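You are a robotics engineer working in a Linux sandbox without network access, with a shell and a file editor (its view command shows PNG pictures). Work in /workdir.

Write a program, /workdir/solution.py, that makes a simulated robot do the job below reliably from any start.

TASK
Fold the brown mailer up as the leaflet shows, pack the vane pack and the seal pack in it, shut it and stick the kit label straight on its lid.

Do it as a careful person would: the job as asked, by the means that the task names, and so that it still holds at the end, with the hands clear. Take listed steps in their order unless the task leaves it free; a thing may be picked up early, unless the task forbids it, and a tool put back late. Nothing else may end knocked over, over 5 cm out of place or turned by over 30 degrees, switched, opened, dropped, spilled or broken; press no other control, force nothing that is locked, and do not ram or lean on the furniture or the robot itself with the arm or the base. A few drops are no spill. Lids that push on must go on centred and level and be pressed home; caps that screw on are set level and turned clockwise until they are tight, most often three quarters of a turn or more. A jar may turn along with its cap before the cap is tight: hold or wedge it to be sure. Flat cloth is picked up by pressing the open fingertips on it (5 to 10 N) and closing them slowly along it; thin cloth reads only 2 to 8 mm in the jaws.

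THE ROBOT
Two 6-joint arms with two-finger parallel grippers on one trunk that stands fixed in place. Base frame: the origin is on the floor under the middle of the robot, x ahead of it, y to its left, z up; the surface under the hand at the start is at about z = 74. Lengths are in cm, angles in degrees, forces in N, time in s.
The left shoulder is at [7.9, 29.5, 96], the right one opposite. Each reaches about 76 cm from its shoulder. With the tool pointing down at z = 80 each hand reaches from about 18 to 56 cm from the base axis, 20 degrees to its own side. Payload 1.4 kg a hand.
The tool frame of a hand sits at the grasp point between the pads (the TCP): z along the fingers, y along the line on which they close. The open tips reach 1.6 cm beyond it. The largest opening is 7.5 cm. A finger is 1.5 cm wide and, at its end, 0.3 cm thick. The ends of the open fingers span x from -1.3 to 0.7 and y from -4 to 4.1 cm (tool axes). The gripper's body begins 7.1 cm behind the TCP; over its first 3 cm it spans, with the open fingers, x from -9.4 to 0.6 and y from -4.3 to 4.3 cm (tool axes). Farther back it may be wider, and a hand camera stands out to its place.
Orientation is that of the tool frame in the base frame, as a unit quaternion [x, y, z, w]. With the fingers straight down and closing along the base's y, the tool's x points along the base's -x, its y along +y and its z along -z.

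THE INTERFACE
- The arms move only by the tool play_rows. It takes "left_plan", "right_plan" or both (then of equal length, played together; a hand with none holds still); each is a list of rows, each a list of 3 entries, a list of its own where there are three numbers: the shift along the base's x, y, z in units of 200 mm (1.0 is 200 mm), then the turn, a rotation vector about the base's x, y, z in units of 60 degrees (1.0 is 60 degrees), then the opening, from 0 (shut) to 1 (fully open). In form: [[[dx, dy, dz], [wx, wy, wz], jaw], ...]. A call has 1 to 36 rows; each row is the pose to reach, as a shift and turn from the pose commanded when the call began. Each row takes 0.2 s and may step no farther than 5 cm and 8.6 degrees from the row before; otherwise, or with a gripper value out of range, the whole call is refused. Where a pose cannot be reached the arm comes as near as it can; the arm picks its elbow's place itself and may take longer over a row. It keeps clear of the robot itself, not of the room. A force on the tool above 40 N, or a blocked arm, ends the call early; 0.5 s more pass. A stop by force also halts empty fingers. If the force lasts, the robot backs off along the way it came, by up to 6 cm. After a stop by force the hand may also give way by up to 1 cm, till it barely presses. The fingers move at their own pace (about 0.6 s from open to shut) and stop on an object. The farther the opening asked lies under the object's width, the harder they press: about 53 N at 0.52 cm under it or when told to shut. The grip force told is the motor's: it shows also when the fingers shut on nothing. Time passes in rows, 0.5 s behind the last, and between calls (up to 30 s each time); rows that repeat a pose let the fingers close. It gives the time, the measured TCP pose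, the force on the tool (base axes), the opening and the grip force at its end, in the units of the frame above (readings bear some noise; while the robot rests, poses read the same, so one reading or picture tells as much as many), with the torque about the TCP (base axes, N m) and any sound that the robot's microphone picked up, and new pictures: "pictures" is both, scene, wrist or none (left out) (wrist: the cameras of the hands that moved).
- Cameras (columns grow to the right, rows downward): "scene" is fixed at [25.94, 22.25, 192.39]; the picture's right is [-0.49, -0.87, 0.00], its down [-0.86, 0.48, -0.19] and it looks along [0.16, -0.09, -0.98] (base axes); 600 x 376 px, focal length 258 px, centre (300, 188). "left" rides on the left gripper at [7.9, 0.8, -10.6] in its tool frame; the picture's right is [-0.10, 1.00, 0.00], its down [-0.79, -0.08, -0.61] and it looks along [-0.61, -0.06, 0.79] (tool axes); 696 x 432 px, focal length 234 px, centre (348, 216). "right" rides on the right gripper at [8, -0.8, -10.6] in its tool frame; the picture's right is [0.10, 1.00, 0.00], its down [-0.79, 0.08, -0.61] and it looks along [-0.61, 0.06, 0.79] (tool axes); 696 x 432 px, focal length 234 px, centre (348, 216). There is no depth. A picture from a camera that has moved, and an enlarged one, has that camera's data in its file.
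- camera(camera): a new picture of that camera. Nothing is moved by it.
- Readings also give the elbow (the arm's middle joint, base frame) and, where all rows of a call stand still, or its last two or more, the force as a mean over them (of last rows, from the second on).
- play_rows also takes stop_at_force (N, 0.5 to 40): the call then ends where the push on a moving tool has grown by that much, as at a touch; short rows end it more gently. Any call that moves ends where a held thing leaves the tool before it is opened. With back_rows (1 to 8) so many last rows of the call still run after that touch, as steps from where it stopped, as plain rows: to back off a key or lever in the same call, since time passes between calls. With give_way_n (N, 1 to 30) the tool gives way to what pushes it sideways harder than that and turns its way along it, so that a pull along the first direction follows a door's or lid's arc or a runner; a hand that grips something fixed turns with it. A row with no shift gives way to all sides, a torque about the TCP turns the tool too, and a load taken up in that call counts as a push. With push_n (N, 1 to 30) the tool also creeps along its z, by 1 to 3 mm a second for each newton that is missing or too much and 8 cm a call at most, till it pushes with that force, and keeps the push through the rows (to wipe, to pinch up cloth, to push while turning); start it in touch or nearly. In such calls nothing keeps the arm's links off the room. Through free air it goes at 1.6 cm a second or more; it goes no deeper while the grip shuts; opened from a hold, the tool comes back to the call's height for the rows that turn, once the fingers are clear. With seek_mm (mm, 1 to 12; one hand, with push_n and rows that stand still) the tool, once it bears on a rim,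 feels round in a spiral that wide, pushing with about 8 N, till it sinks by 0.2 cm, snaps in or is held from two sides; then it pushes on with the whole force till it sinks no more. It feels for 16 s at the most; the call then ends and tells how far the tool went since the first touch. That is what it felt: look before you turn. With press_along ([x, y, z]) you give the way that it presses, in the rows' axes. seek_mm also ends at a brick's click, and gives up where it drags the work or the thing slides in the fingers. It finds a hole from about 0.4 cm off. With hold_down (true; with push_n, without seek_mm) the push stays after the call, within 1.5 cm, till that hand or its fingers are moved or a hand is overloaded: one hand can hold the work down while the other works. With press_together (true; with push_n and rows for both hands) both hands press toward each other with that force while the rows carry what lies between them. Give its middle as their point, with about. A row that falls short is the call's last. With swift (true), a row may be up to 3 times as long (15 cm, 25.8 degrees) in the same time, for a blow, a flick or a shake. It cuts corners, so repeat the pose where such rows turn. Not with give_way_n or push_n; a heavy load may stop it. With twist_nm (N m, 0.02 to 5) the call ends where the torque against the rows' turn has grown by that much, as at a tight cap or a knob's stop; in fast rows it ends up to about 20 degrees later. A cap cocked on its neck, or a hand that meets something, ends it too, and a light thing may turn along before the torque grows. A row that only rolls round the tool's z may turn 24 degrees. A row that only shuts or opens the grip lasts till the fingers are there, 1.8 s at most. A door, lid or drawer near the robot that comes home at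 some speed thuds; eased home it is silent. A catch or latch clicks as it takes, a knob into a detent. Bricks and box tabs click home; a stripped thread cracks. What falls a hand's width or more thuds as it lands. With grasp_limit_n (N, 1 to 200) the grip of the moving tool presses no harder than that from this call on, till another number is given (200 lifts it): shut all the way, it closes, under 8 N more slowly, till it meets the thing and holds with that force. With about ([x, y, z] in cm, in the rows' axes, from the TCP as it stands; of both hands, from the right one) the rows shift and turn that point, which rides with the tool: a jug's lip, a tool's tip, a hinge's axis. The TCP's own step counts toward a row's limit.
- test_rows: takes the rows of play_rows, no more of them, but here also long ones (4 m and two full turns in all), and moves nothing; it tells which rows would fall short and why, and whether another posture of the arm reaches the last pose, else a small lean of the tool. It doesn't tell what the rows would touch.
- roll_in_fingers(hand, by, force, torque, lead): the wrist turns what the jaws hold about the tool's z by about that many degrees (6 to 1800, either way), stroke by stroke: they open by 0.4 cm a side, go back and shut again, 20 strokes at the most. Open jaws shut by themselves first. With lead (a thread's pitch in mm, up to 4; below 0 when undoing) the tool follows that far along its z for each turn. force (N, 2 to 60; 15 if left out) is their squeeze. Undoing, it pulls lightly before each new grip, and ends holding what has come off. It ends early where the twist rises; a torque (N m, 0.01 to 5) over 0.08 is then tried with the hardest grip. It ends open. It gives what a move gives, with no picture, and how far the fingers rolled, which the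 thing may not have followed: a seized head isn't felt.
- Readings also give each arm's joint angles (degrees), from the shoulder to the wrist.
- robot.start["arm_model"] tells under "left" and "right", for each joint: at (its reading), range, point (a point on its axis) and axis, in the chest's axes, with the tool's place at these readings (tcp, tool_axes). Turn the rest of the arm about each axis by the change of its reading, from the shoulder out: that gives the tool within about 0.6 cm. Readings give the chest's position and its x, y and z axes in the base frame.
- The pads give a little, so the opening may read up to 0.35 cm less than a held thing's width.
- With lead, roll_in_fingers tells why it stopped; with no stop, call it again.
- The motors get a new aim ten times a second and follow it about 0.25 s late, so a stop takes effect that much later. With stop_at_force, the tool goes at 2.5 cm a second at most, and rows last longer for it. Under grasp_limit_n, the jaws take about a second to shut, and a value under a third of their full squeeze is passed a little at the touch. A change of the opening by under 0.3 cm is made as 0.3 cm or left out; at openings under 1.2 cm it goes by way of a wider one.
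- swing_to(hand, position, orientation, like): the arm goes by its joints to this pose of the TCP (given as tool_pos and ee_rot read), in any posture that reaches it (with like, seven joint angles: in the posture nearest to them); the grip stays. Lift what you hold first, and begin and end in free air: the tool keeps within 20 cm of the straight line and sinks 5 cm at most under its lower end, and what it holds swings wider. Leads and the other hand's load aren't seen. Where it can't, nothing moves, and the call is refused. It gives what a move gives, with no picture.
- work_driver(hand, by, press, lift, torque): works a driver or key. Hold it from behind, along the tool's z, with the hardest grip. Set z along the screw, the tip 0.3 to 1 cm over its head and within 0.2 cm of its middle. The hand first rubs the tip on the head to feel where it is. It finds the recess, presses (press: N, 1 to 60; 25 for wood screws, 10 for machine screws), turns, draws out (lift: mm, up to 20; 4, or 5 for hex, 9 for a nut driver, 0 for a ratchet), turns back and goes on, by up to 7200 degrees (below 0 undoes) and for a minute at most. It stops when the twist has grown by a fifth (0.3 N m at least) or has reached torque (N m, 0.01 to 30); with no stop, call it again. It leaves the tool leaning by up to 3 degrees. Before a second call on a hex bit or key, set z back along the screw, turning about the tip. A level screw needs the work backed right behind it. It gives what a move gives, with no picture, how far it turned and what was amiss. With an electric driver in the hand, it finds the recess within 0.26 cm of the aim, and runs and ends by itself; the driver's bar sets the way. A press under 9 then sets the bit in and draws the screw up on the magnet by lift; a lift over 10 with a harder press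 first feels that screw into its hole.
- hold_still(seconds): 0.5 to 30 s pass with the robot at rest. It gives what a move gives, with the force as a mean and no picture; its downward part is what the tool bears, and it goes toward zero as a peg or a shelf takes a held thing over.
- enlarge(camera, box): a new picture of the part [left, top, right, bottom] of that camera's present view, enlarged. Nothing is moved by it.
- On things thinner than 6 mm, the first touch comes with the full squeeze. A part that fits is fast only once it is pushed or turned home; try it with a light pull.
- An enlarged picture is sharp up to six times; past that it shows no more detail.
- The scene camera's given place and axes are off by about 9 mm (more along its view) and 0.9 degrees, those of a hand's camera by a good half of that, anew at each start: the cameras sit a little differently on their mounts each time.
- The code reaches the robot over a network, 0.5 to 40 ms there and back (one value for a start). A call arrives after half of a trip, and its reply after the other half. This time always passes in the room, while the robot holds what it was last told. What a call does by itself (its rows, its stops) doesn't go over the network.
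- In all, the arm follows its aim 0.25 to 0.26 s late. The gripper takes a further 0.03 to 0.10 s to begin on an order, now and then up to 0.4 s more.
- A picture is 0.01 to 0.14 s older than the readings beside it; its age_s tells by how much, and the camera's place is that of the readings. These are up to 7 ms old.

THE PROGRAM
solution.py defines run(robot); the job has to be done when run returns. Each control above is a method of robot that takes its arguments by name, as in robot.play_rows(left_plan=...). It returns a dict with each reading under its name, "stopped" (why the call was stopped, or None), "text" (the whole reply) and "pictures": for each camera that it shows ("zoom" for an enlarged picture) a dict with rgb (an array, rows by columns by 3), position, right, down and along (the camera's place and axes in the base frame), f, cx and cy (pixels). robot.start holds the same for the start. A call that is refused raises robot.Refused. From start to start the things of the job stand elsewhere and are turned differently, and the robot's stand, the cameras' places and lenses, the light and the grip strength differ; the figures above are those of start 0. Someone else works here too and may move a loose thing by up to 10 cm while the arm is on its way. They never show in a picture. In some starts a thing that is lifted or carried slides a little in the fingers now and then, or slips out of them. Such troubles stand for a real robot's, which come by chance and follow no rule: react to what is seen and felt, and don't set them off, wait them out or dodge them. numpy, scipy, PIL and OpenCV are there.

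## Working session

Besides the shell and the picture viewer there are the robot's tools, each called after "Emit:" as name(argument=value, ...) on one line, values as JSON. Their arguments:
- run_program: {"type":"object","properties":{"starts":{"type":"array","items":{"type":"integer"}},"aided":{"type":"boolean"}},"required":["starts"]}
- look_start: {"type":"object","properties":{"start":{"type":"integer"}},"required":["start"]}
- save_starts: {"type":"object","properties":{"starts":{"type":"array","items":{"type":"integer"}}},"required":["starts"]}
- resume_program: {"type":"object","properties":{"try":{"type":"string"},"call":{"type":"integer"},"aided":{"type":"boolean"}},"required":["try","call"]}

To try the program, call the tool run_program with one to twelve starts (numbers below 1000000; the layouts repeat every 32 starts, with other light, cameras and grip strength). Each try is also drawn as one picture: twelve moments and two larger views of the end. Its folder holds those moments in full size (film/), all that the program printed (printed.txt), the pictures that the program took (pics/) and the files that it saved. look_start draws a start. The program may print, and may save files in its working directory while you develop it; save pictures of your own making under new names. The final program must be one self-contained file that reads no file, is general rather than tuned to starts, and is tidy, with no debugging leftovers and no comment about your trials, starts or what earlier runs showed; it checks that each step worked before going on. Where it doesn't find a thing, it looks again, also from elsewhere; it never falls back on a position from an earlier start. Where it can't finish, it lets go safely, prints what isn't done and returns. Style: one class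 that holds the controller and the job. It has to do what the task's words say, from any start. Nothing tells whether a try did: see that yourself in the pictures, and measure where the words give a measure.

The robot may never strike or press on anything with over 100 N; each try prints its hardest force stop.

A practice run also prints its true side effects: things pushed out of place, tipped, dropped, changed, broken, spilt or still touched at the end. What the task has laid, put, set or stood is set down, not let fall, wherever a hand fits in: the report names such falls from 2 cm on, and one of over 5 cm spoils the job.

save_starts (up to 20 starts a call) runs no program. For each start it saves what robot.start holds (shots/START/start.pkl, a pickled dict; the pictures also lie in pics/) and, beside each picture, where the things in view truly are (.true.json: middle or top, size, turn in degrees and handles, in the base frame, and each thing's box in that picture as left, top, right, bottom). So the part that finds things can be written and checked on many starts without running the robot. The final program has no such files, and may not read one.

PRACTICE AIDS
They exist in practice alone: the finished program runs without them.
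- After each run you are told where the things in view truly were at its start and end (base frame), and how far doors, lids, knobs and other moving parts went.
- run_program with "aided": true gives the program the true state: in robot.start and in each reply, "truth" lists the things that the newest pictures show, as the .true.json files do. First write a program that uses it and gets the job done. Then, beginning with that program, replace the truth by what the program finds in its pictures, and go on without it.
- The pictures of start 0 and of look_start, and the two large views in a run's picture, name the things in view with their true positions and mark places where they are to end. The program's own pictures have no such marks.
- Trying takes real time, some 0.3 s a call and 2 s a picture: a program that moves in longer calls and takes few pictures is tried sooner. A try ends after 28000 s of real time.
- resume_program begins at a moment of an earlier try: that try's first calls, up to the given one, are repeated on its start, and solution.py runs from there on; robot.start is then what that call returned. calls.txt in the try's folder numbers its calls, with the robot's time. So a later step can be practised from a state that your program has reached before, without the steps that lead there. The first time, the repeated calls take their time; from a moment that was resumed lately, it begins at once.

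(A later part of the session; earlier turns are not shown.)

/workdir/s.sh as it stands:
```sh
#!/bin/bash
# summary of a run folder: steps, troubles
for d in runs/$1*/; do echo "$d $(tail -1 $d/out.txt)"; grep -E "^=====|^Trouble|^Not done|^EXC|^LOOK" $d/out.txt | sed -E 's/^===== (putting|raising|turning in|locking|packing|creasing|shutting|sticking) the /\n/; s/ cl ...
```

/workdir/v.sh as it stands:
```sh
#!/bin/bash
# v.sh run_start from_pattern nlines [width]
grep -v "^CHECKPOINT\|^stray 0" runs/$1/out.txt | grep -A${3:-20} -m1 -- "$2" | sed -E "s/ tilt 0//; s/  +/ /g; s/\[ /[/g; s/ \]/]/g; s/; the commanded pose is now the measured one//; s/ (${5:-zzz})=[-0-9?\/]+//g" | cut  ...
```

Emit:
run_program(starts=[1,2,3,9], aided=true)

```text
start 1: the program ran to its end; ended at 1796 s after 985 calls; force stops 0; side effects: none; picture: runs/112_start1/film.png
truly, at the start (base frame, cm): brown mailer middle [45.1, 13.5, 74.1], turned -56.0 degrees; vane pack middle [35.9, 47.1, 74.9], turned 18.0 degrees; brown mailer inside top [45.4, 13.7, 74.3], turned -56.0 degrees; seal pack middle [46.4, 50.1, 74.8], turned -76.0 degrees; kit label middle [37.8, -20.1, 81.5], turned -71.0 degrees; brown mailer left inner wall middle [33.7, 30.1, 74.1], turned to 0.0 degrees (shut 90.0, open 0.0); brown mailer left wall top middle [35.7, 27.2, 74.1], turned to 0.0 degrees (shut 90.0, open 0.0); brown mailer left outer wall middle [37.7, 24.3, 74.1], turned to 0.0 degrees (shut 90.0, open 0.0); brown mailer left back ear middle [45.9, 28.8, 74.1], turned to 0.0 degrees (shut 90.0, open 0.0); brown mailer left front ear middle [30.6, 18.3, 74.1], turned to -0.0 degrees (shut 90.0, open 0.0); label feeder middle [40.9, -19.0, 77.7], turned -71.0 degrees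; brown mailer left lid wing middle [54.3, 33.2, 74.1], turned to 0.0 degrees (shut 90.0, open 0.0); brown mailer back wall middle [52.9, 18.8, 74.1], turned to -0.0 degrees (shut 90.0, open 0.0); brown mailer front wall middle [37.4, 8.2, 74.1], turned to 0.0 degrees (shut 90.0, open 0.0); brown mailer lid middle [60.5, 24.0, 74.1], turned to -0.0 degrees (shut 90.0, open 0.0); brown mailer tuck flap middle [67.8, 29.0, 74.1], turned to -0.0 degrees (shut 90.0, open 0.0)
truly, at the end (base frame, cm): brown mailer middle [43.4, 15.2, 74.1], turned -76.0 degrees; kit label middle [44.0, 13.2, 80.6], turned -76.0 degrees; brown mailer left wall top middle [41.1, 24.4, 80.7], turned to 89.4 degrees (shut 90.0, open 0.0); brown mailer left outer wall middle [41.0, 24.7, 77.4], turned to 89.6 degrees (shut 90.0, open 0.0); brown mailer left inner wall middle [41.1, 24.0, 77.5], turned to 90.0 degrees (shut 90.0, open 0.0); brown mailer left lid wing middle [41.4, 23.3, 78.0], turned to 99.0 degrees (shut 90.0, open 0.0); label feeder middle [40.9, -19.0, 77.7], turned -71.0 degrees; brown mailer lid middle [43.4, 15.2, 80.4], turned to 91.0 degrees (shut 90.0, open 0.0); brown mailer front wall middle [37.4, 13.7, 77.4], turned to 89.2 degrees (shut 90.0, open 0.0); brown mailer tuck flap middle [37.6, 13.7, 77.3], turned to 88.6 degrees (shut 90.0, open 0.0); brown mailer back wall middle [49.3, 16.6, 77.4], turned to 91.2 degrees (shut 90.0, open 0.0); brown mailer right lid wing middle [45.4, 7.1, 78.0], turned to 98.5 degrees (shut 90.0, open 0.0); brown mailer right wall top middle [45.7, 5.9, 80.7], turned to 87.9 degrees (shut 90.0, open 0.0)
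truly, parts that move: brown mailer left inner wall turns from 90 (shut) to 0 (open) degrees: 0 at the start, 0 to 109 on the way, 90 at the end; brown mailer left wall top turns from 90 (shut) to 0 (open) degrees: 0 at the start, -0.1 to 97.5 on the way, 89.4 at the end; brown mailer left outer wall turns from 90 (shut) to 0 (open) degrees: 0 at the start, 0 to 90.4 on the way, 89.6 at the end; brown mailer left back ear turns from 90 (shut) to 0 (open) degrees: 0 at the start, -30.6 to 154.3 on the way, 89.5 at the end; brown mailer left front ear turns from 90 (shut) to 0 (open) degrees: -0 at the start, -27.9 to 169.1 on the way, 89.5 at the end; brown mailer left lid wing turns from 90 (shut) to 0 (open) degrees: 0 at the start, 0 to 172 on the way, 99 at the end; brown mailer back wall turns from 90 (shut) to 0 (open) degrees: -0 at the start, -0.1 to 147.6 on the way, 91.2 at the end; brown mailer front wall turns from 90 (shut) to 0 (open) degrees: 0 at the start, -0.2 to 147 on the way, 89.2 at the end

start 2: the program ran to its end; ended at 1392 s after 763 calls; force stops 0; side effects: none; picture: runs/112_start2/film.png
truly, at the start (base frame, cm): brown mailer middle [34.1, 1.3, 74.1], turned -71.0 degrees; vane pack middle [30.5, 42.8, 74.9], turned -9.0 degrees; brown mailer inside top [34.4, 1.4, 74.3], turned -71.0 degrees; seal pack middle [33.1, 32.8, 74.8], turned 112.0 degrees; kit label middle [36.0, -33.1, 81.5], turned -69.0 degrees; brown mailer front wall middle [25.2, -1.8, 74.1], turned to 0.0 degrees (shut 90.0, open 0.0); brown mailer right front ear middle [29.3, -13.3, 74.1], turned to -0.0 degrees (shut 90.0, open 0.0); brown mailer left inner wall middle [27.4, 20.4, 74.1], turned to 0.0 degrees (shut 90.0, open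 0.0); brown mailer left wall top middle [28.6, 17.1, 74.1], turned to 0.0 degrees (shut 90.0, open 0.0); brown mailer left front ear middle [21.3, 9.8, 74.1], turned to -0.0 degrees (shut 90.0, open 0.0); brown mailer right outer wall middle [38.4, -11.1, 74.1], turned to 0.0 degrees (shut 90.0, open 0.0); brown mailer left outer wall middle [29.7, 13.7, 74.1], turned to 0.0 degrees (shut 90.0, open 0.0); brown mailer left back ear middle [38.8, 15.9, 74.1], turned to 0.0 degrees (shut 90.0, open 0.0); brown mailer back wall middle [43.0, 4.4, 74.1], turned to -0.0 degrees (shut 90.0, open 0.0); brown mailer right wall top middle [39.5, -14.5, 74.1], turned to 0.0 degrees (shut 90.0, open 0.0); brown mailer right back ear middle [46.8, -7.2, 74.1], turned to 0.0 degrees (shut 90.0, open 0.0)
truly, at the end (base frame, cm): kit label middle [44.6, 7.6, 80.7], turned -66.0 degrees; label feeder middle [39.1, -31.9, 77.7], turned -69.0 degrees; brown mailer left wall top middle [37.8, 17.0, 80.7], turned to 89.1 degrees (shut 90.0, open 0.0); brown mailer left outer wall middle [37.7, 17.4, 77.4], turned to 89.6 degrees (shut 90.0, open 0.0); brown mailer left inner wall middle [38.0, 16.7, 77.5], turned to 90.2 degrees (shut 90.0, open 0.0); brown mailer left lid wing middle [38.4, 16.0, 78.0], turned to 98.6 degrees (shut 90.0, open 0.0); brown mailer lid middle [41.7, 8.4, 80.4], turned to 91.1 degrees (shut 90.0, open 0.0); brown mailer back wall middle [47.3, 10.8, 77.4], turned to 91.1 degrees (shut 90.0, open 0.0); brown mailer tuck flap middle [36.3, 6.0, 77.3], turned to 88.5 degrees (shut 90.0, open 0.0); brown mailer front wall middle [36.0, 5.8, 77.4], turned to 89.3 degrees (shut 90.0, open 0.0)
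truly, parts that move: brown mailer front wall turns from 90 (shut) to 0 (open) degrees: 0 at the start, -0.1 to 158.3 on the way, 89.3 at the end; brown mailer right front ear turns from 90 (shut) to 0 (open) degrees: -0 at the start, -68.7 to 172 on the way, 89.6 at the end; brown mailer left inner wall turns from 90 (shut) to 0 (open) degrees: 0 at the start, -1 to 101.2 on the way, 90.2 at the end; brown mailer left wall top turns from 90 (shut) to 0 (open) degrees: 0 at the start, 0 to 91.2 on the way, 89.1 at the end; brown mailer left front ear turns from 90 (shut) to 0 (open) degrees: -0 at the start, -68.7 to 172 on the way, 89.6 at the end; brown mailer right outer wall turns from 90 (shut) to 0 (open) degrees: 0 at the start, 0 to 90.4 on the way, 89.6 at the end; brown mailer left outer wall turns from 90 (shut) to 0 (open) degrees: 0 at the start, 0 to 90.4 on the way, 89.6 at the end; brown mailer left back ear turns from 90 (shut) to 0 (open) degrees: 0 at the start, -50.9 to 156.4 on the way, 89.5 at the end

start 3: the program ran to its end; ended at 1329 s after 740 calls; force stops 0; side effects: none; picture: runs/112_start3/film.png
truly, at the start (base frame, cm): brown mailer middle [41.6, 1.1, 74.1], turned -24.0 degrees; vane pack middle [36.5, 34.0, 74.9], turned -152.0 degrees; brown mailer inside top [41.8, 1.5, 74.3], turned -24.0 degrees; seal pack middle [53.9, 39.1, 74.8], turned -122.0 degrees; kit label middle [29.6, -37.2, 81.5], turned -76.0 degrees; label feeder middle [32.8, -36.4, 77.7], turned -76.0 degrees; brown mailer left back ear middle [34.2, 14.6, 74.1], turned to 0.0 degrees (shut 90.0, open 0.0); brown mailer left inner wall middle [23.2, 9.3, 74.1], turned to 0.0 degrees (shut 90.0, open 0.0); brown mailer left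 wall top middle [26.4, 7.9, 74.1], turned to 0.0 degrees (shut 90.0, open 0.0); brown mailer left lid wing middle [39.0, 22.8, 74.1], turned to 0.0 degrees (shut 90.0, open 0.0); brown mailer left outer wall middle [29.7, 6.4, 74.1], turned to 0.0 degrees (shut 90.0, open 0.0); brown mailer back wall middle [45.4, 9.7, 74.1], turned to -0.0 degrees (shut 90.0, open 0.0); brown mailer left front ear middle [26.7, -2.4, 74.1], turned to -0.0 degrees (shut 90.0, open 0.0); brown mailer lid middle [49.2, 18.2, 74.1], turned to -0.0 degrees (shut 90.0, open 0.0); brown mailer tuck flap middle [52.8, 26.3, 74.1], turned to -0.0 degrees (shut 90.0, open 0.0); brown mailer front wall middle [37.8, -7.4, 74.1], turned to 0.0 degrees (shut 90.0, open 0.0)
truly, at the end (base frame, cm): brown mailer middle [41.9, 7.6, 74.1], turned -69.0 degrees; kit label middle [44.4, 7.5, 80.7], turned -65.0 degrees; label feeder middle [32.8, -36.4, 77.7], turned -76.0 degrees; brown mailer left wall top middle [38.5, 16.5, 80.7], turned to 81.6 degrees (shut 90.0, open 0.0); brown mailer left outer wall middle [38.4, 16.8, 77.4], turned to 89.6 degrees (shut 90.0, open 0.0); brown mailer left inner wall middle [38.6, 16.1, 77.5], turned to 97.7 degrees (shut 90.0, open 0.0); brown mailer left lid wing middle [38.9, 15.3, 78.0], turned to 99.3 degrees (shut 90.0, open 0.0); brown mailer lid middle [41.9, 7.6, 80.4], turned to 91.1 degrees (shut 90.0, open 0.0); brown mailer back wall middle [47.5, 9.7, 77.4], turned to 91.1 degrees (shut 90.0, open 0.0); brown mailer tuck flap middle [36.4, 5.5, 77.3], turned to 88.5 degrees (shut 90.0, open 0.0); brown mailer front wall middle [36.1, 5.4, 77.4], turned to 89.3 degrees (shut 90.0, open 0.0)
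truly, parts that move: brown mailer left back ear turns from 90 (shut) to 0 (open) degrees: 0 at the start, -32.2 to 150 on the way, 89.5 at the end; brown mailer left inner wall turns from 90 (shut) to 0 (open) degrees: 0 at the start, 0 to 109.2 on the way, 97.7 at the end; brown mailer left wall top turns from 90 (shut) to 0 (open) degrees: 0 at the start, 0 to 92.4 on the way, 81.6 at the end; brown mailer left lid wing turns from 90 (shut) to 0 (open) degrees: 0 at the start, 0 to 172 on the way, 99.3 at the end; brown mailer left outer wall turns from 90 (shut) to 0 (open) degrees: 0 at the start, 0 to 90.4 on the way, 89.6 at the end; brown mailer back wall turns from 90 (shut) to 0 (open) degrees: -0 at the start, -0 to 147.9 on the way, 91.1 at the end; brown mailer left front ear turns from 90 (shut) to 0 (open) degrees: -0 at the start, -32.8 to 172 on the way, 89.6 at the end; brown mailer lid turns from 90 (shut) to 0 (open) degrees: -0 at the start, -41.2 to 91.5 on the way, 91.1 at the end

start 9: the program ran to its end; ended at 1448 s after 809 calls; force stops 1, the hardest at 40 N; side effects: none; picture: runs/112_start9/film.png
truly, at the start (base frame, cm): brown mailer middle [45.4, 6.8, 74.1], turned -4.0 degrees; vane pack middle [38.3, 47.9, 74.9], turned -159.0 degrees; brown mailer inside top [45.5, 7.2, 74.3], turned -4.0 degrees; seal pack middle [53.5, 42.7, 74.8], turned 60.0 degrees; kit label middle [63.0, -16.5, 81.5], turned -86.0 degrees; brown mailer left front ear middle [32.5, -1.5, 74.1], turned to -0.0 degrees (shut 90.0, open 0.0); brown mailer left wall top middle [28.8, 8.1, 74.1], turned to 0.0 degrees (shut 90.0, open 0.0); brown mailer left inner wall middle [25.3, 8.3, 74.1], turned to -0.0 degrees (shut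 90.0, open 0.0); brown mailer left outer wall middle [32.4, 7.8, 74.1], turned to -0.0 degrees (shut 90.0, open 0.0); brown mailer front wall middle [44.7, -2.5, 74.1], turned to 0.0 degrees (shut 90.0, open 0.0); brown mailer left back ear middle [33.9, 17.0, 74.1], turned to 0.0 degrees (shut 90.0, open 0.0); brown mailer back wall middle [46.1, 16.2, 74.1], turned to -0.0 degrees (shut 90.0, open 0.0); brown mailer left lid wing middle [35.7, 26.3, 74.1], turned to 0.0 degrees (shut 90.0, open 0.0); brown mailer right front ear middle [57.0, -3.3, 74.1], turned to -0.0 degrees (shut 90.0, open 0.0); brown mailer right outer wall middle [58.5, 5.9, 74.1], turned to 0.0 degrees (shut 90.0, open 0.0); brown mailer tuck flap middle [47.5, 34.3, 74.1], turned to -0.0 degrees (shut 90.0, open 0.0)
truly, at the end (base frame, cm): kit label middle [45.0, 8.7, 80.6], turned -29.0 degrees; brown mailer left wall top middle [34.6, 14.2, 80.7], turned to 89.5 degrees (shut 90.0, open 0.0); brown mailer left outer wall middle [34.3, 14.4, 77.4], turned to 89.6 degrees (shut 90.0, open 0.0); brown mailer left inner wall middle [34.9, 14.0, 77.5], turned to 89.8 degrees (shut 90.0, open 0.0); brown mailer left lid wing middle [35.6, 13.7, 78.0], turned to 98.0 degrees (shut 90.0, open 0.0); brown mailer back wall middle [45.9, 15.0, 77.4], turned to 91.1 degrees (shut 90.0, open 0.0); brown mailer lid middle [42.9, 9.7, 80.4], turned to 91.1 degrees (shut 90.0, open 0.0)
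truly, parts that move: brown mailer left front ear turns from 90 (shut) to 0 (open) degrees: -0 at the start, -51.9 to 172 on the way, 89.6 at the end; brown mailer left wall top turns from 90 (shut) to 0 (open) degrees: 0 at the start, -0.1 to 98.1 on the way, 89.5 at the end; brown mailer left inner wall turns from 90 (shut) to 0 (open) degrees: -0 at the start, -0.8 to 109.7 on the way, 89.8 at the end; brown mailer left outer wall turns from 90 (shut) to 0 (open) degrees: -0 at the start, -0 to 90.4 on the way, 89.6 at the end; brown mailer front wall turns from 90 (shut) to 0 (open) degrees: 0 at the start, -0.1 to 152.9 on the way, 89.3 at the end; brown mailer left back ear turns from 90 (shut) to 0 (open) degrees: 0 at the start, -41.3 to 158.3 on the way, 89.5 at the end; brown mailer back wall turns from 90 (shut) to 0 (open) degrees: -0 at the start, -0.1 to 150.1 on the way, 91.1 at the end; brown mailer left lid wing turns from 90 (shut) to 0 (open) degrees: 0 at the start, 0 to 172 on the way, 98 at the end
```

```bash
cd /workdir && ./s.sh 112; grep -h ">>" runs/112_start*/out.txt | sed -E 's/[-0-9.]+/N/g' | cut -c1-140 | sort | uniq -c | sort -rn | head -30
```

```text
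runs/112_start1/ real 2549 cpu 245
 seal pack aside @57 L1 | vane pack aside @89 L2 | back wall @116 L3 L4 L5 L6 L7 L8 L9 L10 L11 !the mailer does not follow the fingers. L12 L13 L14 L15 L16 L17 L18 L19 L20 L21 | front wall @697 L22 L23 | left ears @792 L24 L25 | left side @904 L26 | right ears @981 L27 L28 L29 | right side @1128 L30 L31 | vane pack @1230 L32 | seal pack @1264 L33 | flap @1296 L34 L35 | left wing @1373 L36 L37 | right wing @1446 L38 L39 | lid @1521 L40 L41 | label on @1613 L42 L43 L44 

runs/112_start2/ real 2240 cpu 161
 vane pack aside @52 L1 | seal pack aside @78 L2 | back wall @111 L3 L4 L5 L6 L7 L8 | front wall @362 L9 L10 | left ears @458 L11 L12 | left side @574 L13 | right ears @644 L14 L15 | right side @755 L16 L17 | vane pack @856 L18 | seal pack @888 L19 | flap @918 L20 L21 | left wing @990 L22 L23 | right wing @1062 L24 L25 | lid @1135 L26 L27 | label on @1230 L28 L29 

runs/112_start3/ real 2163 cpu 135
 seal pack aside @52 L1 | vane pack aside @82 L2 | back wall @109 L3 L4 L5 L6 L7 | front wall @348 L8 L9 | left ears @442 L10 L11 | left side @549 L12 | right ears @619 L13 L14 | right side @724 L15 L16 | vane pack @827 L17 | seal pack @861 L18 | flap @892 L19 | left wing @937 L20 L21 | right wing @1009 L22 L23 | lid @1080 L24 | label on @1142 L25 L26 L27 

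runs/112_start9/ real 2214 cpu 153
 vane pack aside @58 L1 | seal pack aside @85 L2 | back wall @116 L3 L4 L5 | front wall @313 L6 L7 | left ears @408 L8 | left side @485 L9 | right ears @554 L10 L11 | right side @669 L12 | vane pack @737 L13 L14 | seal pack @802 L15 | flap @851 L16 | left wing @895 L17 | right wing @935 L18 L19 L20 L21 L22 | lid @1117 L23 L24 L25 | label on @1236 !a move has been stopped. L26 L27 L28 L29 

      8    >> heard: click, click
      7    >> the right forearm leant on something, up to N N
      7    >> stopped in row N (right hand): the held thing left the tool; the commanded pose is now the measured one
      7    >> stopped in row N (left hand): the held thing left the tool; the commanded pose is now the measured one
      1    >> stopped in row N (right hand): the force on the tool passed its limit at N N (the readings are from after the stop); the commanded pos
```

View /workdir/runs/112_start3/film.png

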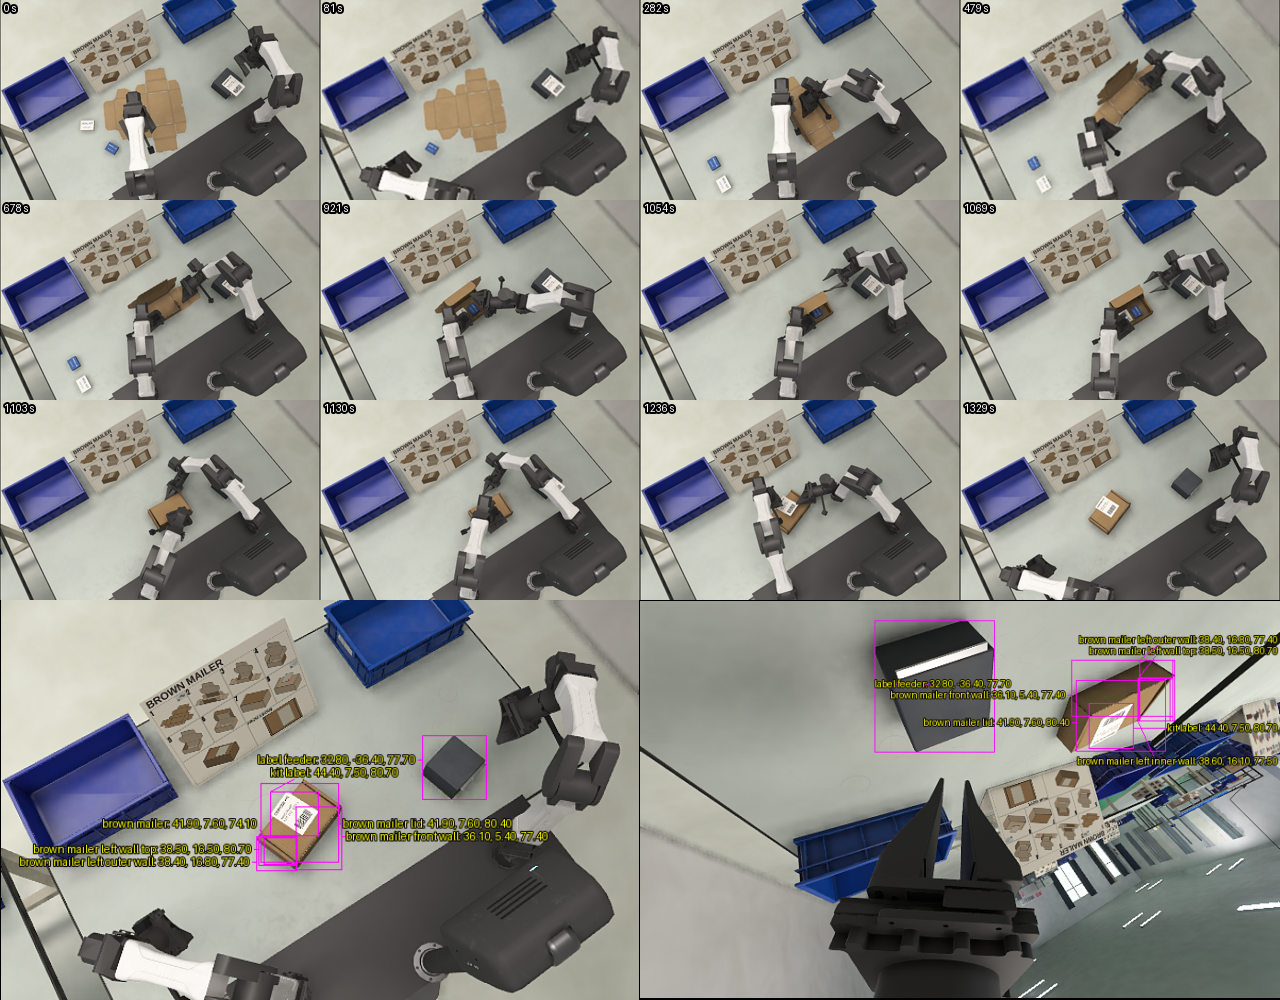

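```bash
cd /workdir && for s in 2 3 9; do echo; ./v.sh 112_start$s "===== sticking" 60 170 "lw|rw|lid|flap|lt|li|rt|ri"; done
```

```text
===== sticking the label on clock 1230
label scene [-1.6 -4. 0.6] 0.19154987217730501
label left [-3.2 0.6 89.6] 0.1816045226413691
label right [-1.8 5.2 2.1] 0.2010291439875463
plan ((45, 90), 25, np.int64(90))
here [37.75 0.35 -91.1] -9
place [43. 9. -63.] 4.1
lacks [-0.13 -1.05] [-1.62 -1.47]
lacks [-0.05 -0.78] [-1.53 -1.25]
lacks [-0.01 -0.69] [-0.56 -0.37]
LOOK 28 #704 box [43.9 9.4 -66.6] err [0.3 -0.1 -0.6]
label scene [0. 0. 0.] 0.9588057376506325
1272 #712 pinched box [43.6, 9.5] -66.0 r [37.97 -27.66 8.62] want [38.14 -27.93 7.6] F [1.68 -1.16 0.6] w 0.02
1282 #718 hover box [43.6, 9.5] -66.0 r [4.53 -2.01 13.16] want [4.4 -2.02 13.36] F [0.22 -4.78 1.7] w 0.01
label scene [-0.89 0.24 10.14] 0.4061148008614198
1286 #722 laid box [43.6, 9.5] -66.0 r [4.5 -3.14 8.21] want [4.4 -3.29 8.04] F [1.05 -0.34 1.4] w 0.01
label scene [-0.05 0.67 4.14] 0.801813320688598
1293 #727 laid box [43.6, 9.5] -66.0 r [4.87 -3.61 8.2] want [4.78 -3.68 8.04] F [-0.42 -0.47 2.] w 0.01
label scene [0.15 -0.13 -0.36] 0.7143585194951001
1299 #731 held box [43.6, 9.5] -66.0 r [4.87 -3.6 8.2] want [4.78 -3.68 8.04] F [1.72 -0.31 1.7] w 0.01 l [1.79 2.61 6.66] want [2. 3. 6.7] F [-1.41 -0.48 10.] w 0.0
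LOOK 29 #742 box [42. 8.2 -66.3] err [-1.6 -1.3 -0.3]
label scene [2. 0.9 -0.17] 0.7804684930759298
1392 #763 END box [43.6, 9.5] -66.0
real 2240 cpu 161

===== sticking the label on clock 1142
label scene [-1.5 -2.5 -0.47] 0.16009851141776296
label left [-2.6 -0.8 89.03] 0.17147014198548685
label right [-3.5 -2.6 89.53] 0.19426756378868174
plan ((45, 90), 30, np.int64(90))
here [35.75 -1.62 -91.03] -9
place [43. 9. -63.] 6.3
lacks [-0.51 -0.74] [-1.68 -1.51]
lacks [-0.46 -0.64] [-1.31 -1.]
lacks [-0.34 -0.44] [-0.35 0.13]
LOOK 25 #666 box [42.9 9.2 -73.4] err [-0. -0.2 0.6]
lacks [0.86 -0.14] [-0.45 0.81]
lacks [0.84 -0.14] [-0.29 0.57]
lacks [0.7 -0.14] [-0.27 0.55]
LOOK 26 #681 box [43.3 9.1 -64.4] err [-0.1 -0.2 0.6]
label scene [0.1 0. 0.] 0.9731753255147435
1207 #689 pinched box [43.4, 9.3] -65.0 r [37.53 -36.09 8.86] want [37.76 -36.3 7.6] F [3.3 -2.36 2.3] w 0.0
1218 #695 hover box [43.4, 9.3] -65.0 r [4.51 -1.98 13.28] want [4.4 -2.02 13.36] F [-0.19 0.53 0.2] w 0.0
label scene [-0.87 0.41 4.86] 0.5535263105229544
1223 #699 laid box [43.4, 9.3] -65.0 r [4.51 -3.19 8.05] want [4.4 -3.29 8.04] F [-0.37 -2.15 1.8] w 0.0
label scene [-0.55 0.67 4.86] 0.8697755898184856
1230 #704 laid box [41.9, 7.6] -69.0 r [4.98 -3.07 8.53] want [4.94 -3.28 8.04] F [0.74 -1.24 2.4] w 0.0
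label scene [0.25 0.07 -0.64] 0.7968092094981318
1236 #708 held box [41.9, 7.6] -69.0 r [4.94 -3.06 8.47] want [4.94 -3.28 8.04] F [1.14 -1.32 1.7] w 0.0 l [1.74 2.79 6.61] want [2. 3. 6.7] F [1.01 0.96 7.9] w 0.0
LOOK 27 #719 box [41.8 7.3 -68.8] err [-0.1 -0.3 0.2]
label scene [1.7 1.8 3.79] 0.9387414485495009
1329 #740 END box [41.9, 7.6] -69.0
real 2163 cpu 135

===== sticking the label on clock 1236
label scene [-3. -0.3 81.61] 0.10423350004487433
label left [-3.2 0.4 88.61] 0.18882564642642966
label right [-2.7 -2.7 76.61] 0.08775744123244546
plan ((0, -90), 15, 0)
here [38.67 4.25 -106.61] -9
place [43. 9. -24.] 3.0
 >> stopped in row 4 (right hand): the force on the tool passed its limit at 40 N (the readings are from after the stop)
Trouble with sticking the label on: a move has been stopped.
LOOK 26 #720 box [38.7 4.2 -106.] err [0.2 -0.2 0.]
label scene [0.4 6.7 0.99] 0.1379863709236127
label left [-3.2 0.3 87.99] 0.1913218370033527
label right [-2.4 -4.2 -9.01] 0.09914424708499141
plan ((0, -90), 15, 0)
here [38.67 4.2 -105.99] -9
place [43. 9. -24.] 3.0
lacks [-0.73 0.72] [-1.3 -0.81]
lacks [-0.54 0.35] [-1.01 -0.53]
lacks [0.12 0.05] [0.03 0.19]
LOOK 27 #740 box [42.2 9.2 -67.5] err [3.7 4.9 38.5]
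lacks [1.14 -0.07] [-1.37 0.04]
lacks [1.13 -0.09] [-1.27 0.02]
lacks [1.08 -0.1] [-1.18 0.01]
LOOK 28 #755 box [43.3 9.6 -28.9] err [4.8 5.3 77.1]
label scene [0.1 0. 0.5] 0.9793744065114649
1332 #763 pinched box [38.5, 4.3] -106.0 r [27.1 -15.54 8.11] want [27.02 -15.56 7.6] F [-2.09 -2.41 1.2] w 0.01
1342 #769 hover box [38.5, 4.3] -106.0 r [2.16 -2.02 13.48] want [2. -2.02 13.36] F [-2.2 -4.08 1.8] w 0.01
label scene [0.16 -0.15 -1.06] 0.7529602083803677
1346 #773 laid box [38.5, 4.3] -106.0 r [2.06 -3.04 8.42] want [2. -3.29 8.04] F [-0.16 0.71 0.7] w 0.01
label scene [0.27 0.05 -0.56] 0.7396472212764338
1352 #777 held box [38.5, 4.3] -106.0 r [2.08 -3.05 8.41] want [2. -3.29 8.04] F [0.55 0.65 1.3] w 0.01 l [1.2 3.26 6.55] want [2. 3. 6.7] F [-4.5 -0.54 10.6] w 0.0
LOOK 29 #788 box [43.2 9.5 -29.4] err [4.7 5.2 76.6]
label scene [0.2 0. -0.63] 0.9532581779495636
1448 #809 END box [38.5, 4.3] -106.0
real 2214 cpu 153
```

```bash
cd /workdir && for d in runs/098_start* runs/1[01]*_start*; do if grep -q "laid" $d/out.txt; then echo "$d $(grep '^plan' $d/out.txt | tail -1) H $(grep -A1 -m1 ' hover' $d/out.txt | tail -1 | cut -c12-40) L $(grep -A1 ' laid' $d/out.txt | grep ^label | cut -c12-36 | tr '\n' ' ')"; fi; done | sed -E 's/  +/ /g; s/np.int64//'; grep -n "" runs/112_start9/calls.txt | sed -n '708,722p' | cut -c1-220; grep "passed its limit" runs/112_start9/out.txt; ./v.sh 112_start9 "===== turning in the right wing" 70 200 "lt|li|rt|ri"
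```

```text
runs/098_start0 plan ((0, -90), 15, 0) H [-0.06 -0.12 -0.81] 0.727758 L [ 0.08 -0.15 -0.81] 0.78 
runs/098_start4 plan ((15, 90), 15, (90)) H [-0.33 0.01 1.66] 0.751365 L [-0.04 0.46 -0.34] 0.87 
runs/108_start12 plan ((45, 90), 15, (90)) H [-0.2 0.38 1.41] 0.665301 L [-0.05 0.37 1.91] 0.86 
runs/108_start13 plan ((-15, -90), 15, 0) H [-0.1 0.05 -4.73] 0.530416 L [-0.02 0.05 -0.23] 0.83 
runs/108_start8 plan ((-15, -90), 15, (-90)) H [-0.24 0.25 -0.07] 0.693191 L [0.19 0.15 0.43] 0.85626 
runs/112_start1 plan ((45, 90), 15, (90)) H [ 0.07 -0.15 2.54] 0.598699 L [ 0.15 -0.12 0.54] 0.82 
runs/112_start2 plan ((45, 90), 25, (90)) H [-0.89 0.24 10.14] 0.406114 L [-0.05 0.67 4.14] 0.80 [ 0.15 -0.13 -0.36] 0.71 
runs/112_start3 plan ((45, 90), 30, (90)) H [-0.87 0.41 4.86] 0.553526 L [-0.55 0.67 4.86] 0.86 [ 0.25 0.07 -0.64] 0.79 
runs/112_start9 plan ((0, -90), 15, 0) H [ 0.16 -0.15 -1.06] 0.752960 L [ 0.27 0.05 -0.56] 0.73 
708:708 1248.8 s enlarge
709:709 1250.2 s play_rows
710:710 1251.5 s play_rows
711:711 1252.7 s play_rows
712:712 1254.0 s play_rows
713:713 1255.1 s play_rows
714:714 1256.5 s play_rows
715:715 1260.0 s play_rows
716:716 1260.0 s enlarge
717:717 1261.1 s hold_still
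718:718 1261.1 s camera
719:719 1262.1 s hold_still
720:720 1262.2 s camera
721:721 1264.1 s hold_still
722:722 1264.1 s enlarge
   >> stopped in row 4 (right hand): the force on the tool passed its limit at 40 N (the readings are from after the stop); the commanded pose is now the measured one
===== turning in the right wing clock 935
here [40.04 -0.08 -90.49] 2.6
944 #535 pinch front flap=61? lw=99 rw=-1 box [40.2, -0.9] -90.0 l [-5.52 -5.79 4.3] want [-6. -6.15 4.3] F [0.79 0.61 0.8] w 0.26
948 #538 30 lid=16 flap=61 lw=99 rw=23 box [39.7, -1.1] -93.0 tilt 1 r [12.53 5.29 11.71] want [12.67 5.39 12.] F [1.38 2.81 -1.6] w 5.59
950 #540 60 lid=22 flap=61 lw=99 rw=39 box [39.6, -1.2] -93.0 tilt 2 r [11.47 4.01 12.46] want [11.28 3.34 12.] F [4.85 6.04 -1.5] w 5.56
951 #542 105 lid=23 flap=60 lw=99 rw=18 box [39.5, -0.9] -92.0 r [8.39 5.63 13.44] want [8.07 3.93 12.] F [7.18 2.86 2.7] w 5.56
957 #546 flat lid=14 flap=58 lw=99 rw=24 box [39.5, -0.8] -92.0 r [5.29 5.63 12.59] want [5.14 5.61 12.] F [1.02 -2.69 3.1] w 0.0
964 #551 wing lid=6 flap=58 lw=98 rw=18 box [38.1, -0.4] -99.0 r [11.96 4.02 12.59] want [12.13 3.86 12.] F [-0.8 -0.11 0.5] w 5.54
scan right wing 45.0 20 9.9
LOOK 18 #557 box [38.2 -0.6 -100.1] err [0.1 -0.1 -0.1] lid=7/6 flap=58/58 lw=97/98 rw=19/17
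here [38.23 -0.6 -100.13] -2.6
place [41. 0. -90.] 2.8
carry front left [1.37 1.37 1.37]
990 #563 pinch front lid=3 flap=58? lw=98 rw=17 box [37.5, -0.4] -99.0 l [3.04 -6.46 3.39] want [3. -6.19 3.8] F [0.26 0.25 1.4] w 0.21
LOOK 19 #572 box [40. 0.1 -90.2] err [0.2 -0.2 -0.2] lid=5/3 flap=58/58 lw=98/98 rw=18/17
1017 #577 pinch front lid=2 flap=57? lw=98 rw=17 box [42.1, -3.5] -91.0 l [-4.5 -3.78 6.68] want [-6. -6.15 4.3] F [-2.49 -2.71 11.1] w 0.18
1020 #580 30 lid=18 flap=57? lw=98 rw=23 box [41.3, -3.9] -96.0 tilt 6 r [13.22 6.37 12.79] want [12.67 5.07 12.] F [4.97 8.92 0.6] w 5.49
1022 #582 60 lid=20 flap=57? lw=98 rw=27 box [41.1, -4.0] -96.0 tilt 7 r [13.21 5.47 13.03] want [11.28 3.01 12.] F [11.58 6.54 2.] w 5.47
1024 #584 105 lid=22 flap=57? lw=98 rw=23 box [41.9, -3.4] -92.0 tilt 9 r [9.91 7.16 14.13] want [8.07 3.6 12.] F [13.58 7.45 3.1] w 5.46
1030 #588 flat lid=19 flap=44 lw=98 rw=32 box [42.1, -3.0] -90.0 tilt 7 r [6.11 7.03 13.15] want [5.14 5.28 12.] F [3.19 1.81 2.5] w 0.0
1036 #593 wing lid=4 flap=52 lw=98 rw=17 box [38.0, -1.8] -110.0 r [11.88 3.85 13.26] want [12.13 3.54 12.] F [-1.7 0.99 1.8] w 5.5
scan right wing 45.0 20 11.4
LOOK 20 #599 box [38.2 -1.9 -110.3] err [0.2 -0.1 -0.3] lid=6/4 flap=52/52 lw=98/98 rw=17/17
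here [38.16 -1.91 -110.26] -6.5
place [41. 0. -90.] 2.8
carry front right [1.32 1.32 1.32]
1060 #604 pinch front lid=3 flap=52 lw=98 rw=17? box [37.6, -1.6] -110.0 r [-3.05 -6.5 3.58] want [-3. -6.19 3.8] F [-0.38 1.03 1.5] w 0.21
LOOK 21 #613 box [40.3 -0.1 -91.] err [0.2 -0.1 -0.] lid=5/3 flap=52/52 lw=99/98 rw=17/17
1087 #618 pinch front lid=3 flap=52? lw=98 rw=17 box [40.1, -0.5] -90.0 l [-5.82 -6.19 4.07] want [-6. -6.15 4.3] F [-0.59 -0.41 1.7] w 0.24
1090 #621 30 lid=15 flap=52 lw=98 rw=37 box [39.9, -0.6] -91.0 tilt 1 r [12.31 4.6 11.88] want [12.67 5.02 12.] F [3.34 8.96 -4.] w 5.5
1092 #623 60 lid=15 flap=52 lw=98 rw=74 box [39.7, -0.7] -92.0 tilt 1 r [10.74 2.34 11.93] want [11.28 2.96 12.] F [1.33 -1.68 1.5] w 5.52
1094 #625 105 lid=5 flap=52 lw=98 rw=120 box [39.8, -0.6] -92.0 tilt 1 r [6.7 2.63 12.32] want [8.07 3.56 12.] F [2.26 -3.06 1.3] w 5.54
1100 #629 flat lid=2 flap=53 lw=98 rw=172 box [39.8, -0.6] -92.0 r [4.94 4.94 12.22] want [5.14 5.24 12.] F [1.23 -1.58 1.] w 0.85
1106 #634 wing flap=53 lw=98 rw=99 box [39.8, -0.3] -92.0 r [12.06 3.07 11.85] want [12.13 3.49 12.] F [-0.39 -0.51 -0.4] w 5.56
LOOK 22 #640 box [40. -0.4 -93.] err [0.2 -0.1 -1.] flap=53/53 lw=99/98 rw=100/99
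===== shutting the lid clock 1117
here [39.97 -0.45 -92.96] 0.1
place [39. 4. -102.] 2.2
carry front right [1.77 1.77 1.77]
1131 #646 pinch front flap=53 lw=98 rw=99 box [39.3, -0.2] -92.0 r [-3.18 -6.45 3.47] want [-3. -6.19 3.8] F [1.74 -0.71 0.6] w 0.21
LOOK 23 #656 box [43.7 0.4 -123.1] err [0.2 -0.2 -1.1] flap=53/53 lw=99/98 rw=100/99
carry front right [2.91 2.84 2.35]
1164 #661 pinch front flap=53? lw=98? rw=99 box [43.3, 0.7] -123.0 r [0.1 -6.5 3.49] want [-0. -6.19 3.8] F [2.75 -0. 1.7] w 0.23
LOOK 24 #670 box [38.7 4. -102.7] err [0.2 -0.1 -0.7] flap=54/52 lw=100/98 rw=101/99
1190 #677 touch flap=62 lw=98 rw=99 box [38.1, 4.2] -104.0 l [0. 6.19 20.83] want [0. 6.09 20.85] F [1.71 3.36 2.2] w 5.4 r [0.17 6.97 3.81] want [0. 6.9 4.6] F [-2.01 8.05 -3.4] w 0.0
1193 #679 bent lid=14 flap=115 lw=98 rw=98 box [38.4, 4.4] -106.0 l [-0.53 2.8 15.46] want [-0. 3.49 16.24] F [-0.26 0.25 10.3] w 5.44 r [0.15 6.1 3.77] want [0. 6.9 4.6] F [1.78 -3.8 4.4] w 0.0
1196 #681 38 lid=37 flap=115 lw=98 rw=98 box [38.5, 4.4] -106.0 l [-0.45 -0.77 13.41] want [0. -0.9 13.11] F [-0.64 0.57 9.1] w 4.05 r [0.14 6.22 3.72] want [0. 6.9 4.6] F [0.96 4.42 1.4] w 0.0
1198 #683 62 lid=68 flap=115 lw=98 rw=98 box [38.5, 4.4] -106.0 l [-0.72 -3.13 9.12] want [0. -2.91 9.69] F [-0.95 -2.16 5.1] w 4.02 r [0.16 6.11 3.72] want [0. 6.9 4.6] F [2.62 1.1 2.7] w 0.0
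1199 #685 73 lid=77 flap=114 lw=98 rw=98 box [38.5, 4.3] -106.0 l [-0.55 -3.42 7.62] want [0. -3.52 7.89] F [-1.45 -2.68 5.4] w 4.33 r [0.11 6.27 3.72] want [0. 6.9 4.6] F [0.73 -0.04 2.7] w 0.0
1202 #687 90 lid=91 flap=88 lw=98 rw=98 box [38.5, 4.4] -106.0 l [-0.24 -5.01 6.67] want [0. -5.7 6.68] F [-1.46 -5.35 10.7] w 6.99 r [0.19 6.82 3.83] want [0. 6.9 4.6] F [0.32 -0.95 0.2] w 0.0
1223 #690 90 lid=91 flap=88 lw=98 rw=98 box [38.5, 4.4] -106.0 l [-0.19 -5. 6.69] want [0. -5.7 6.68] F [-1.12 -3.22 10.8] w 6.99
1224 #692 off lid=91 flap=88 lw=98 rw=98 box [38.5, 4.4] -106.0 l [-3.76 -5.39 13.51] want [-4. -5.64 13.61] F [-0.06 0.7 -1.5] w 6.99
LOOK 25 #698 box [38.7 4.2 -106.6] err [0.2 -0.2 -0.6] lid=88/91 lw=100/98 rw=101/98
===== sticking the label on clock 1236
label scene [-3. -0.3 81.61] 0.10423350004487433
label left [-3.2 0.4 88.61] 0.18882564642642966
label right [-2.7 -2.7 76.61] 0.08775744123244546
plan ((0, -90), 15, 0)
here [38.67 4.25 -106.61] -9
place [43. 9. -24.] 3.0
 >> stopped in row 4 (right hand): the force on the tool passed its limit at 40 N (the readings are from after the stop)
Trouble with sticking the label on: a move has been stopped.
LOOK 26 #720 box [38.7 4.2 -106.] err [0.2 -0.2 0.] lid=88/91 lw=99/98 rw=100/98
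label scene [0.4 6.7 0.99] 0.1379863709236127
label left [-3.2 0.3 87.99] 0.1913218370033527
label right [-2.4 -4.2 -9.01] 0.09914424708499141
plan ((0, -90), 15, 0)
here [38.67 4.2 -105.99] -9
place [43. 9. -24.] 3.0
lacks [-0.73 0.72] [-1.3 -0.81]
lacks [-0.54 0.35] [-1.01 -0.53]
```

```bash
cd /workdir && ls runs/112_start9/pics | awk -F_ '$1>=570 && $1<=580 || $1>=528 && $1<=536 || $1>=643 && $1<=657' | tr '\n' ' '; grep -n "stray" runs/112_start9/out.txt | tr '\n' ' '; sed -n '570,578p;641,656p' runs/112_start9/calls.txt | tr '\n' '|'; cat mont.py
```

```text
529_zoom.json 529_zoom.png 571_scene.json 571_scene.png 573_zoom.json 573_zoom.png 575_left.json 575_left.png 577_right.json 577_right.png 644_zoom.json 644_zoom.png 646_left.json 646_left.png 648_right.json 648_right.png 651_zoom.json 651_zoom.png 16:stray 0.0 22:stray 0.0 29:stray 0.0 46:stray 0.0 50:stray 0.0 58:stray 0.0 68:stray 0.0 87:stray 0.0 91:stray 0.0 101:stray 0.0 123:stray 0.0 128:stray 0.0 139:stray 0.0 146:stray 0.0 156:stray 0.0 168:stray 0.0 181:stray 0.0 185:stray 0.0 198:stray 0.0 202:stray 0.0 216:stray 0.0 221:stray 0.0 225:stray 0.0 244:stray 0.0 255:stray 0.0 261:stray 0.0 269:stray 0.0 570 1004.6 s camera|571 1005.6 s hold_still|572 1005.7 s camera|573 1007.8 s hold_still|574 1013.6 s play_rows|575 1013.6 s enlarge|576 1014.8 s play_rows|577 1016.7 s play_rows|578 1017.9 s play_rows|641 1115.9 s hold_still|642 1116.9 s hold_still|643 1128.5 s play_rows|644 1128.5 s enlarge|645 1129.5 s play_rows|646 1131.4 s play_rows|647 1134.0 s play_rows|648 1135.5 s play_rows|649 1136.9 s play_rows|650 1146.6 s play_rows|651 1148.9 s play_rows|652 1148.9 s enlarge|653 1150.0 s hold_still|654 1150.0 s camera|655 1151.0 s hold_still|656 1151.0 s camera|import sys,glob
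from PIL import Image,ImageDraw
def mont(fs,cols=3,scale=1.0,out='m.png'):
    ims=[Image.open(f).convert('RGB') for f in fs]
    ims=[im.resize((int(im.width*scale),int(im.height*scale)),Image.LANCZOS) for im in ims]
    w=max(i.width for i in ims);h=max(i.height for i in ims)
    W=Image.new('RGB',(w*cols,h*((len(ims)+cols-1)//cols)))
    for i,im in enumerate(ims):
        ImageDraw.Draw(im).text((3,3),fs[i].split('/')[-1],fill=(255,0,0))
        W.paste(im,(w*(i%cols),h*(i//cols)))
    W.save(out)
if __name__=='__main__':
    mont(sys.argv[3:],int(sys.argv[1]),float(sys.argv[2]))
```

```bash
cd /workdir && cat runs/112_start9/pics/571_scene.json | cut -c1-400; echo; python - <<'E'
import glob,os
C=[l.split() for l in open('runs/112_start9/calls.txt')]
P=sorted(glob.glob('runs/112_start9/pics/*.png'))
cam=[c for c in C if c[-1] in('camera','enlarge')]
print(len(P),len(cam))
P=[p for p in P if not os.path.basename(p).startswith('000')]
for c,p in zip(cam,P):
    if 565<=int(c[0])<=583 or 528<=int(c[0])<=540 or 641<=int(c[0])<=657: print(c,os.path.basename(p))
E
```

```text
{"position": [11.5, 54.39, 207.08], "right": [-0.7179, -0.6962, 0.0], "down": [-0.6263, 0.6459, -0.4365], "along": [0.3039, -0.3134, -0.8997], "f": 516.5, "cx": 300.0, "cy": 188.0, "age_s": 0.068}

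231 228
['529', '931.7', 's', 'camera'] 577_right.png
['533', '941.0', 's', 'enlarge'] 581_zoom.png
['538', '948.2', 's', 'camera'] 586_scene.png
['540', '949.6', 's', 'camera'] 588_scene.png
['568', '1003.5', 's', 'enlarge'] 616_zoom.png
['570', '1004.6', 's', 'camera'] 618_left.png
['572', '1005.7', 's', 'camera'] 620_right.png
['575', '1013.6', 's', 'enlarge'] 623_zoom.png
['580', '1020.4', 's', 'camera'] 629_scene.png
['582', '1021.9', 's', 'camera'] 631_scene.png
['644', '1128.5', 's', 'enlarge'] 694_zoom.png
['652', '1148.9', 's', 'enlarge'] 702_zoom.png
['654', '1150.0', 's', 'camera'] 704_left.png
['656', '1151.0', 's', 'camera'] 706_right.png
```

```bash
cd /workdir && P=runs/112_start9/pics; python mont.py 2 1.1 $P/616_zoom.png $P/623_zoom.png $P/694_zoom.png $P/702_zoom.png
```

```text
(no output)
```

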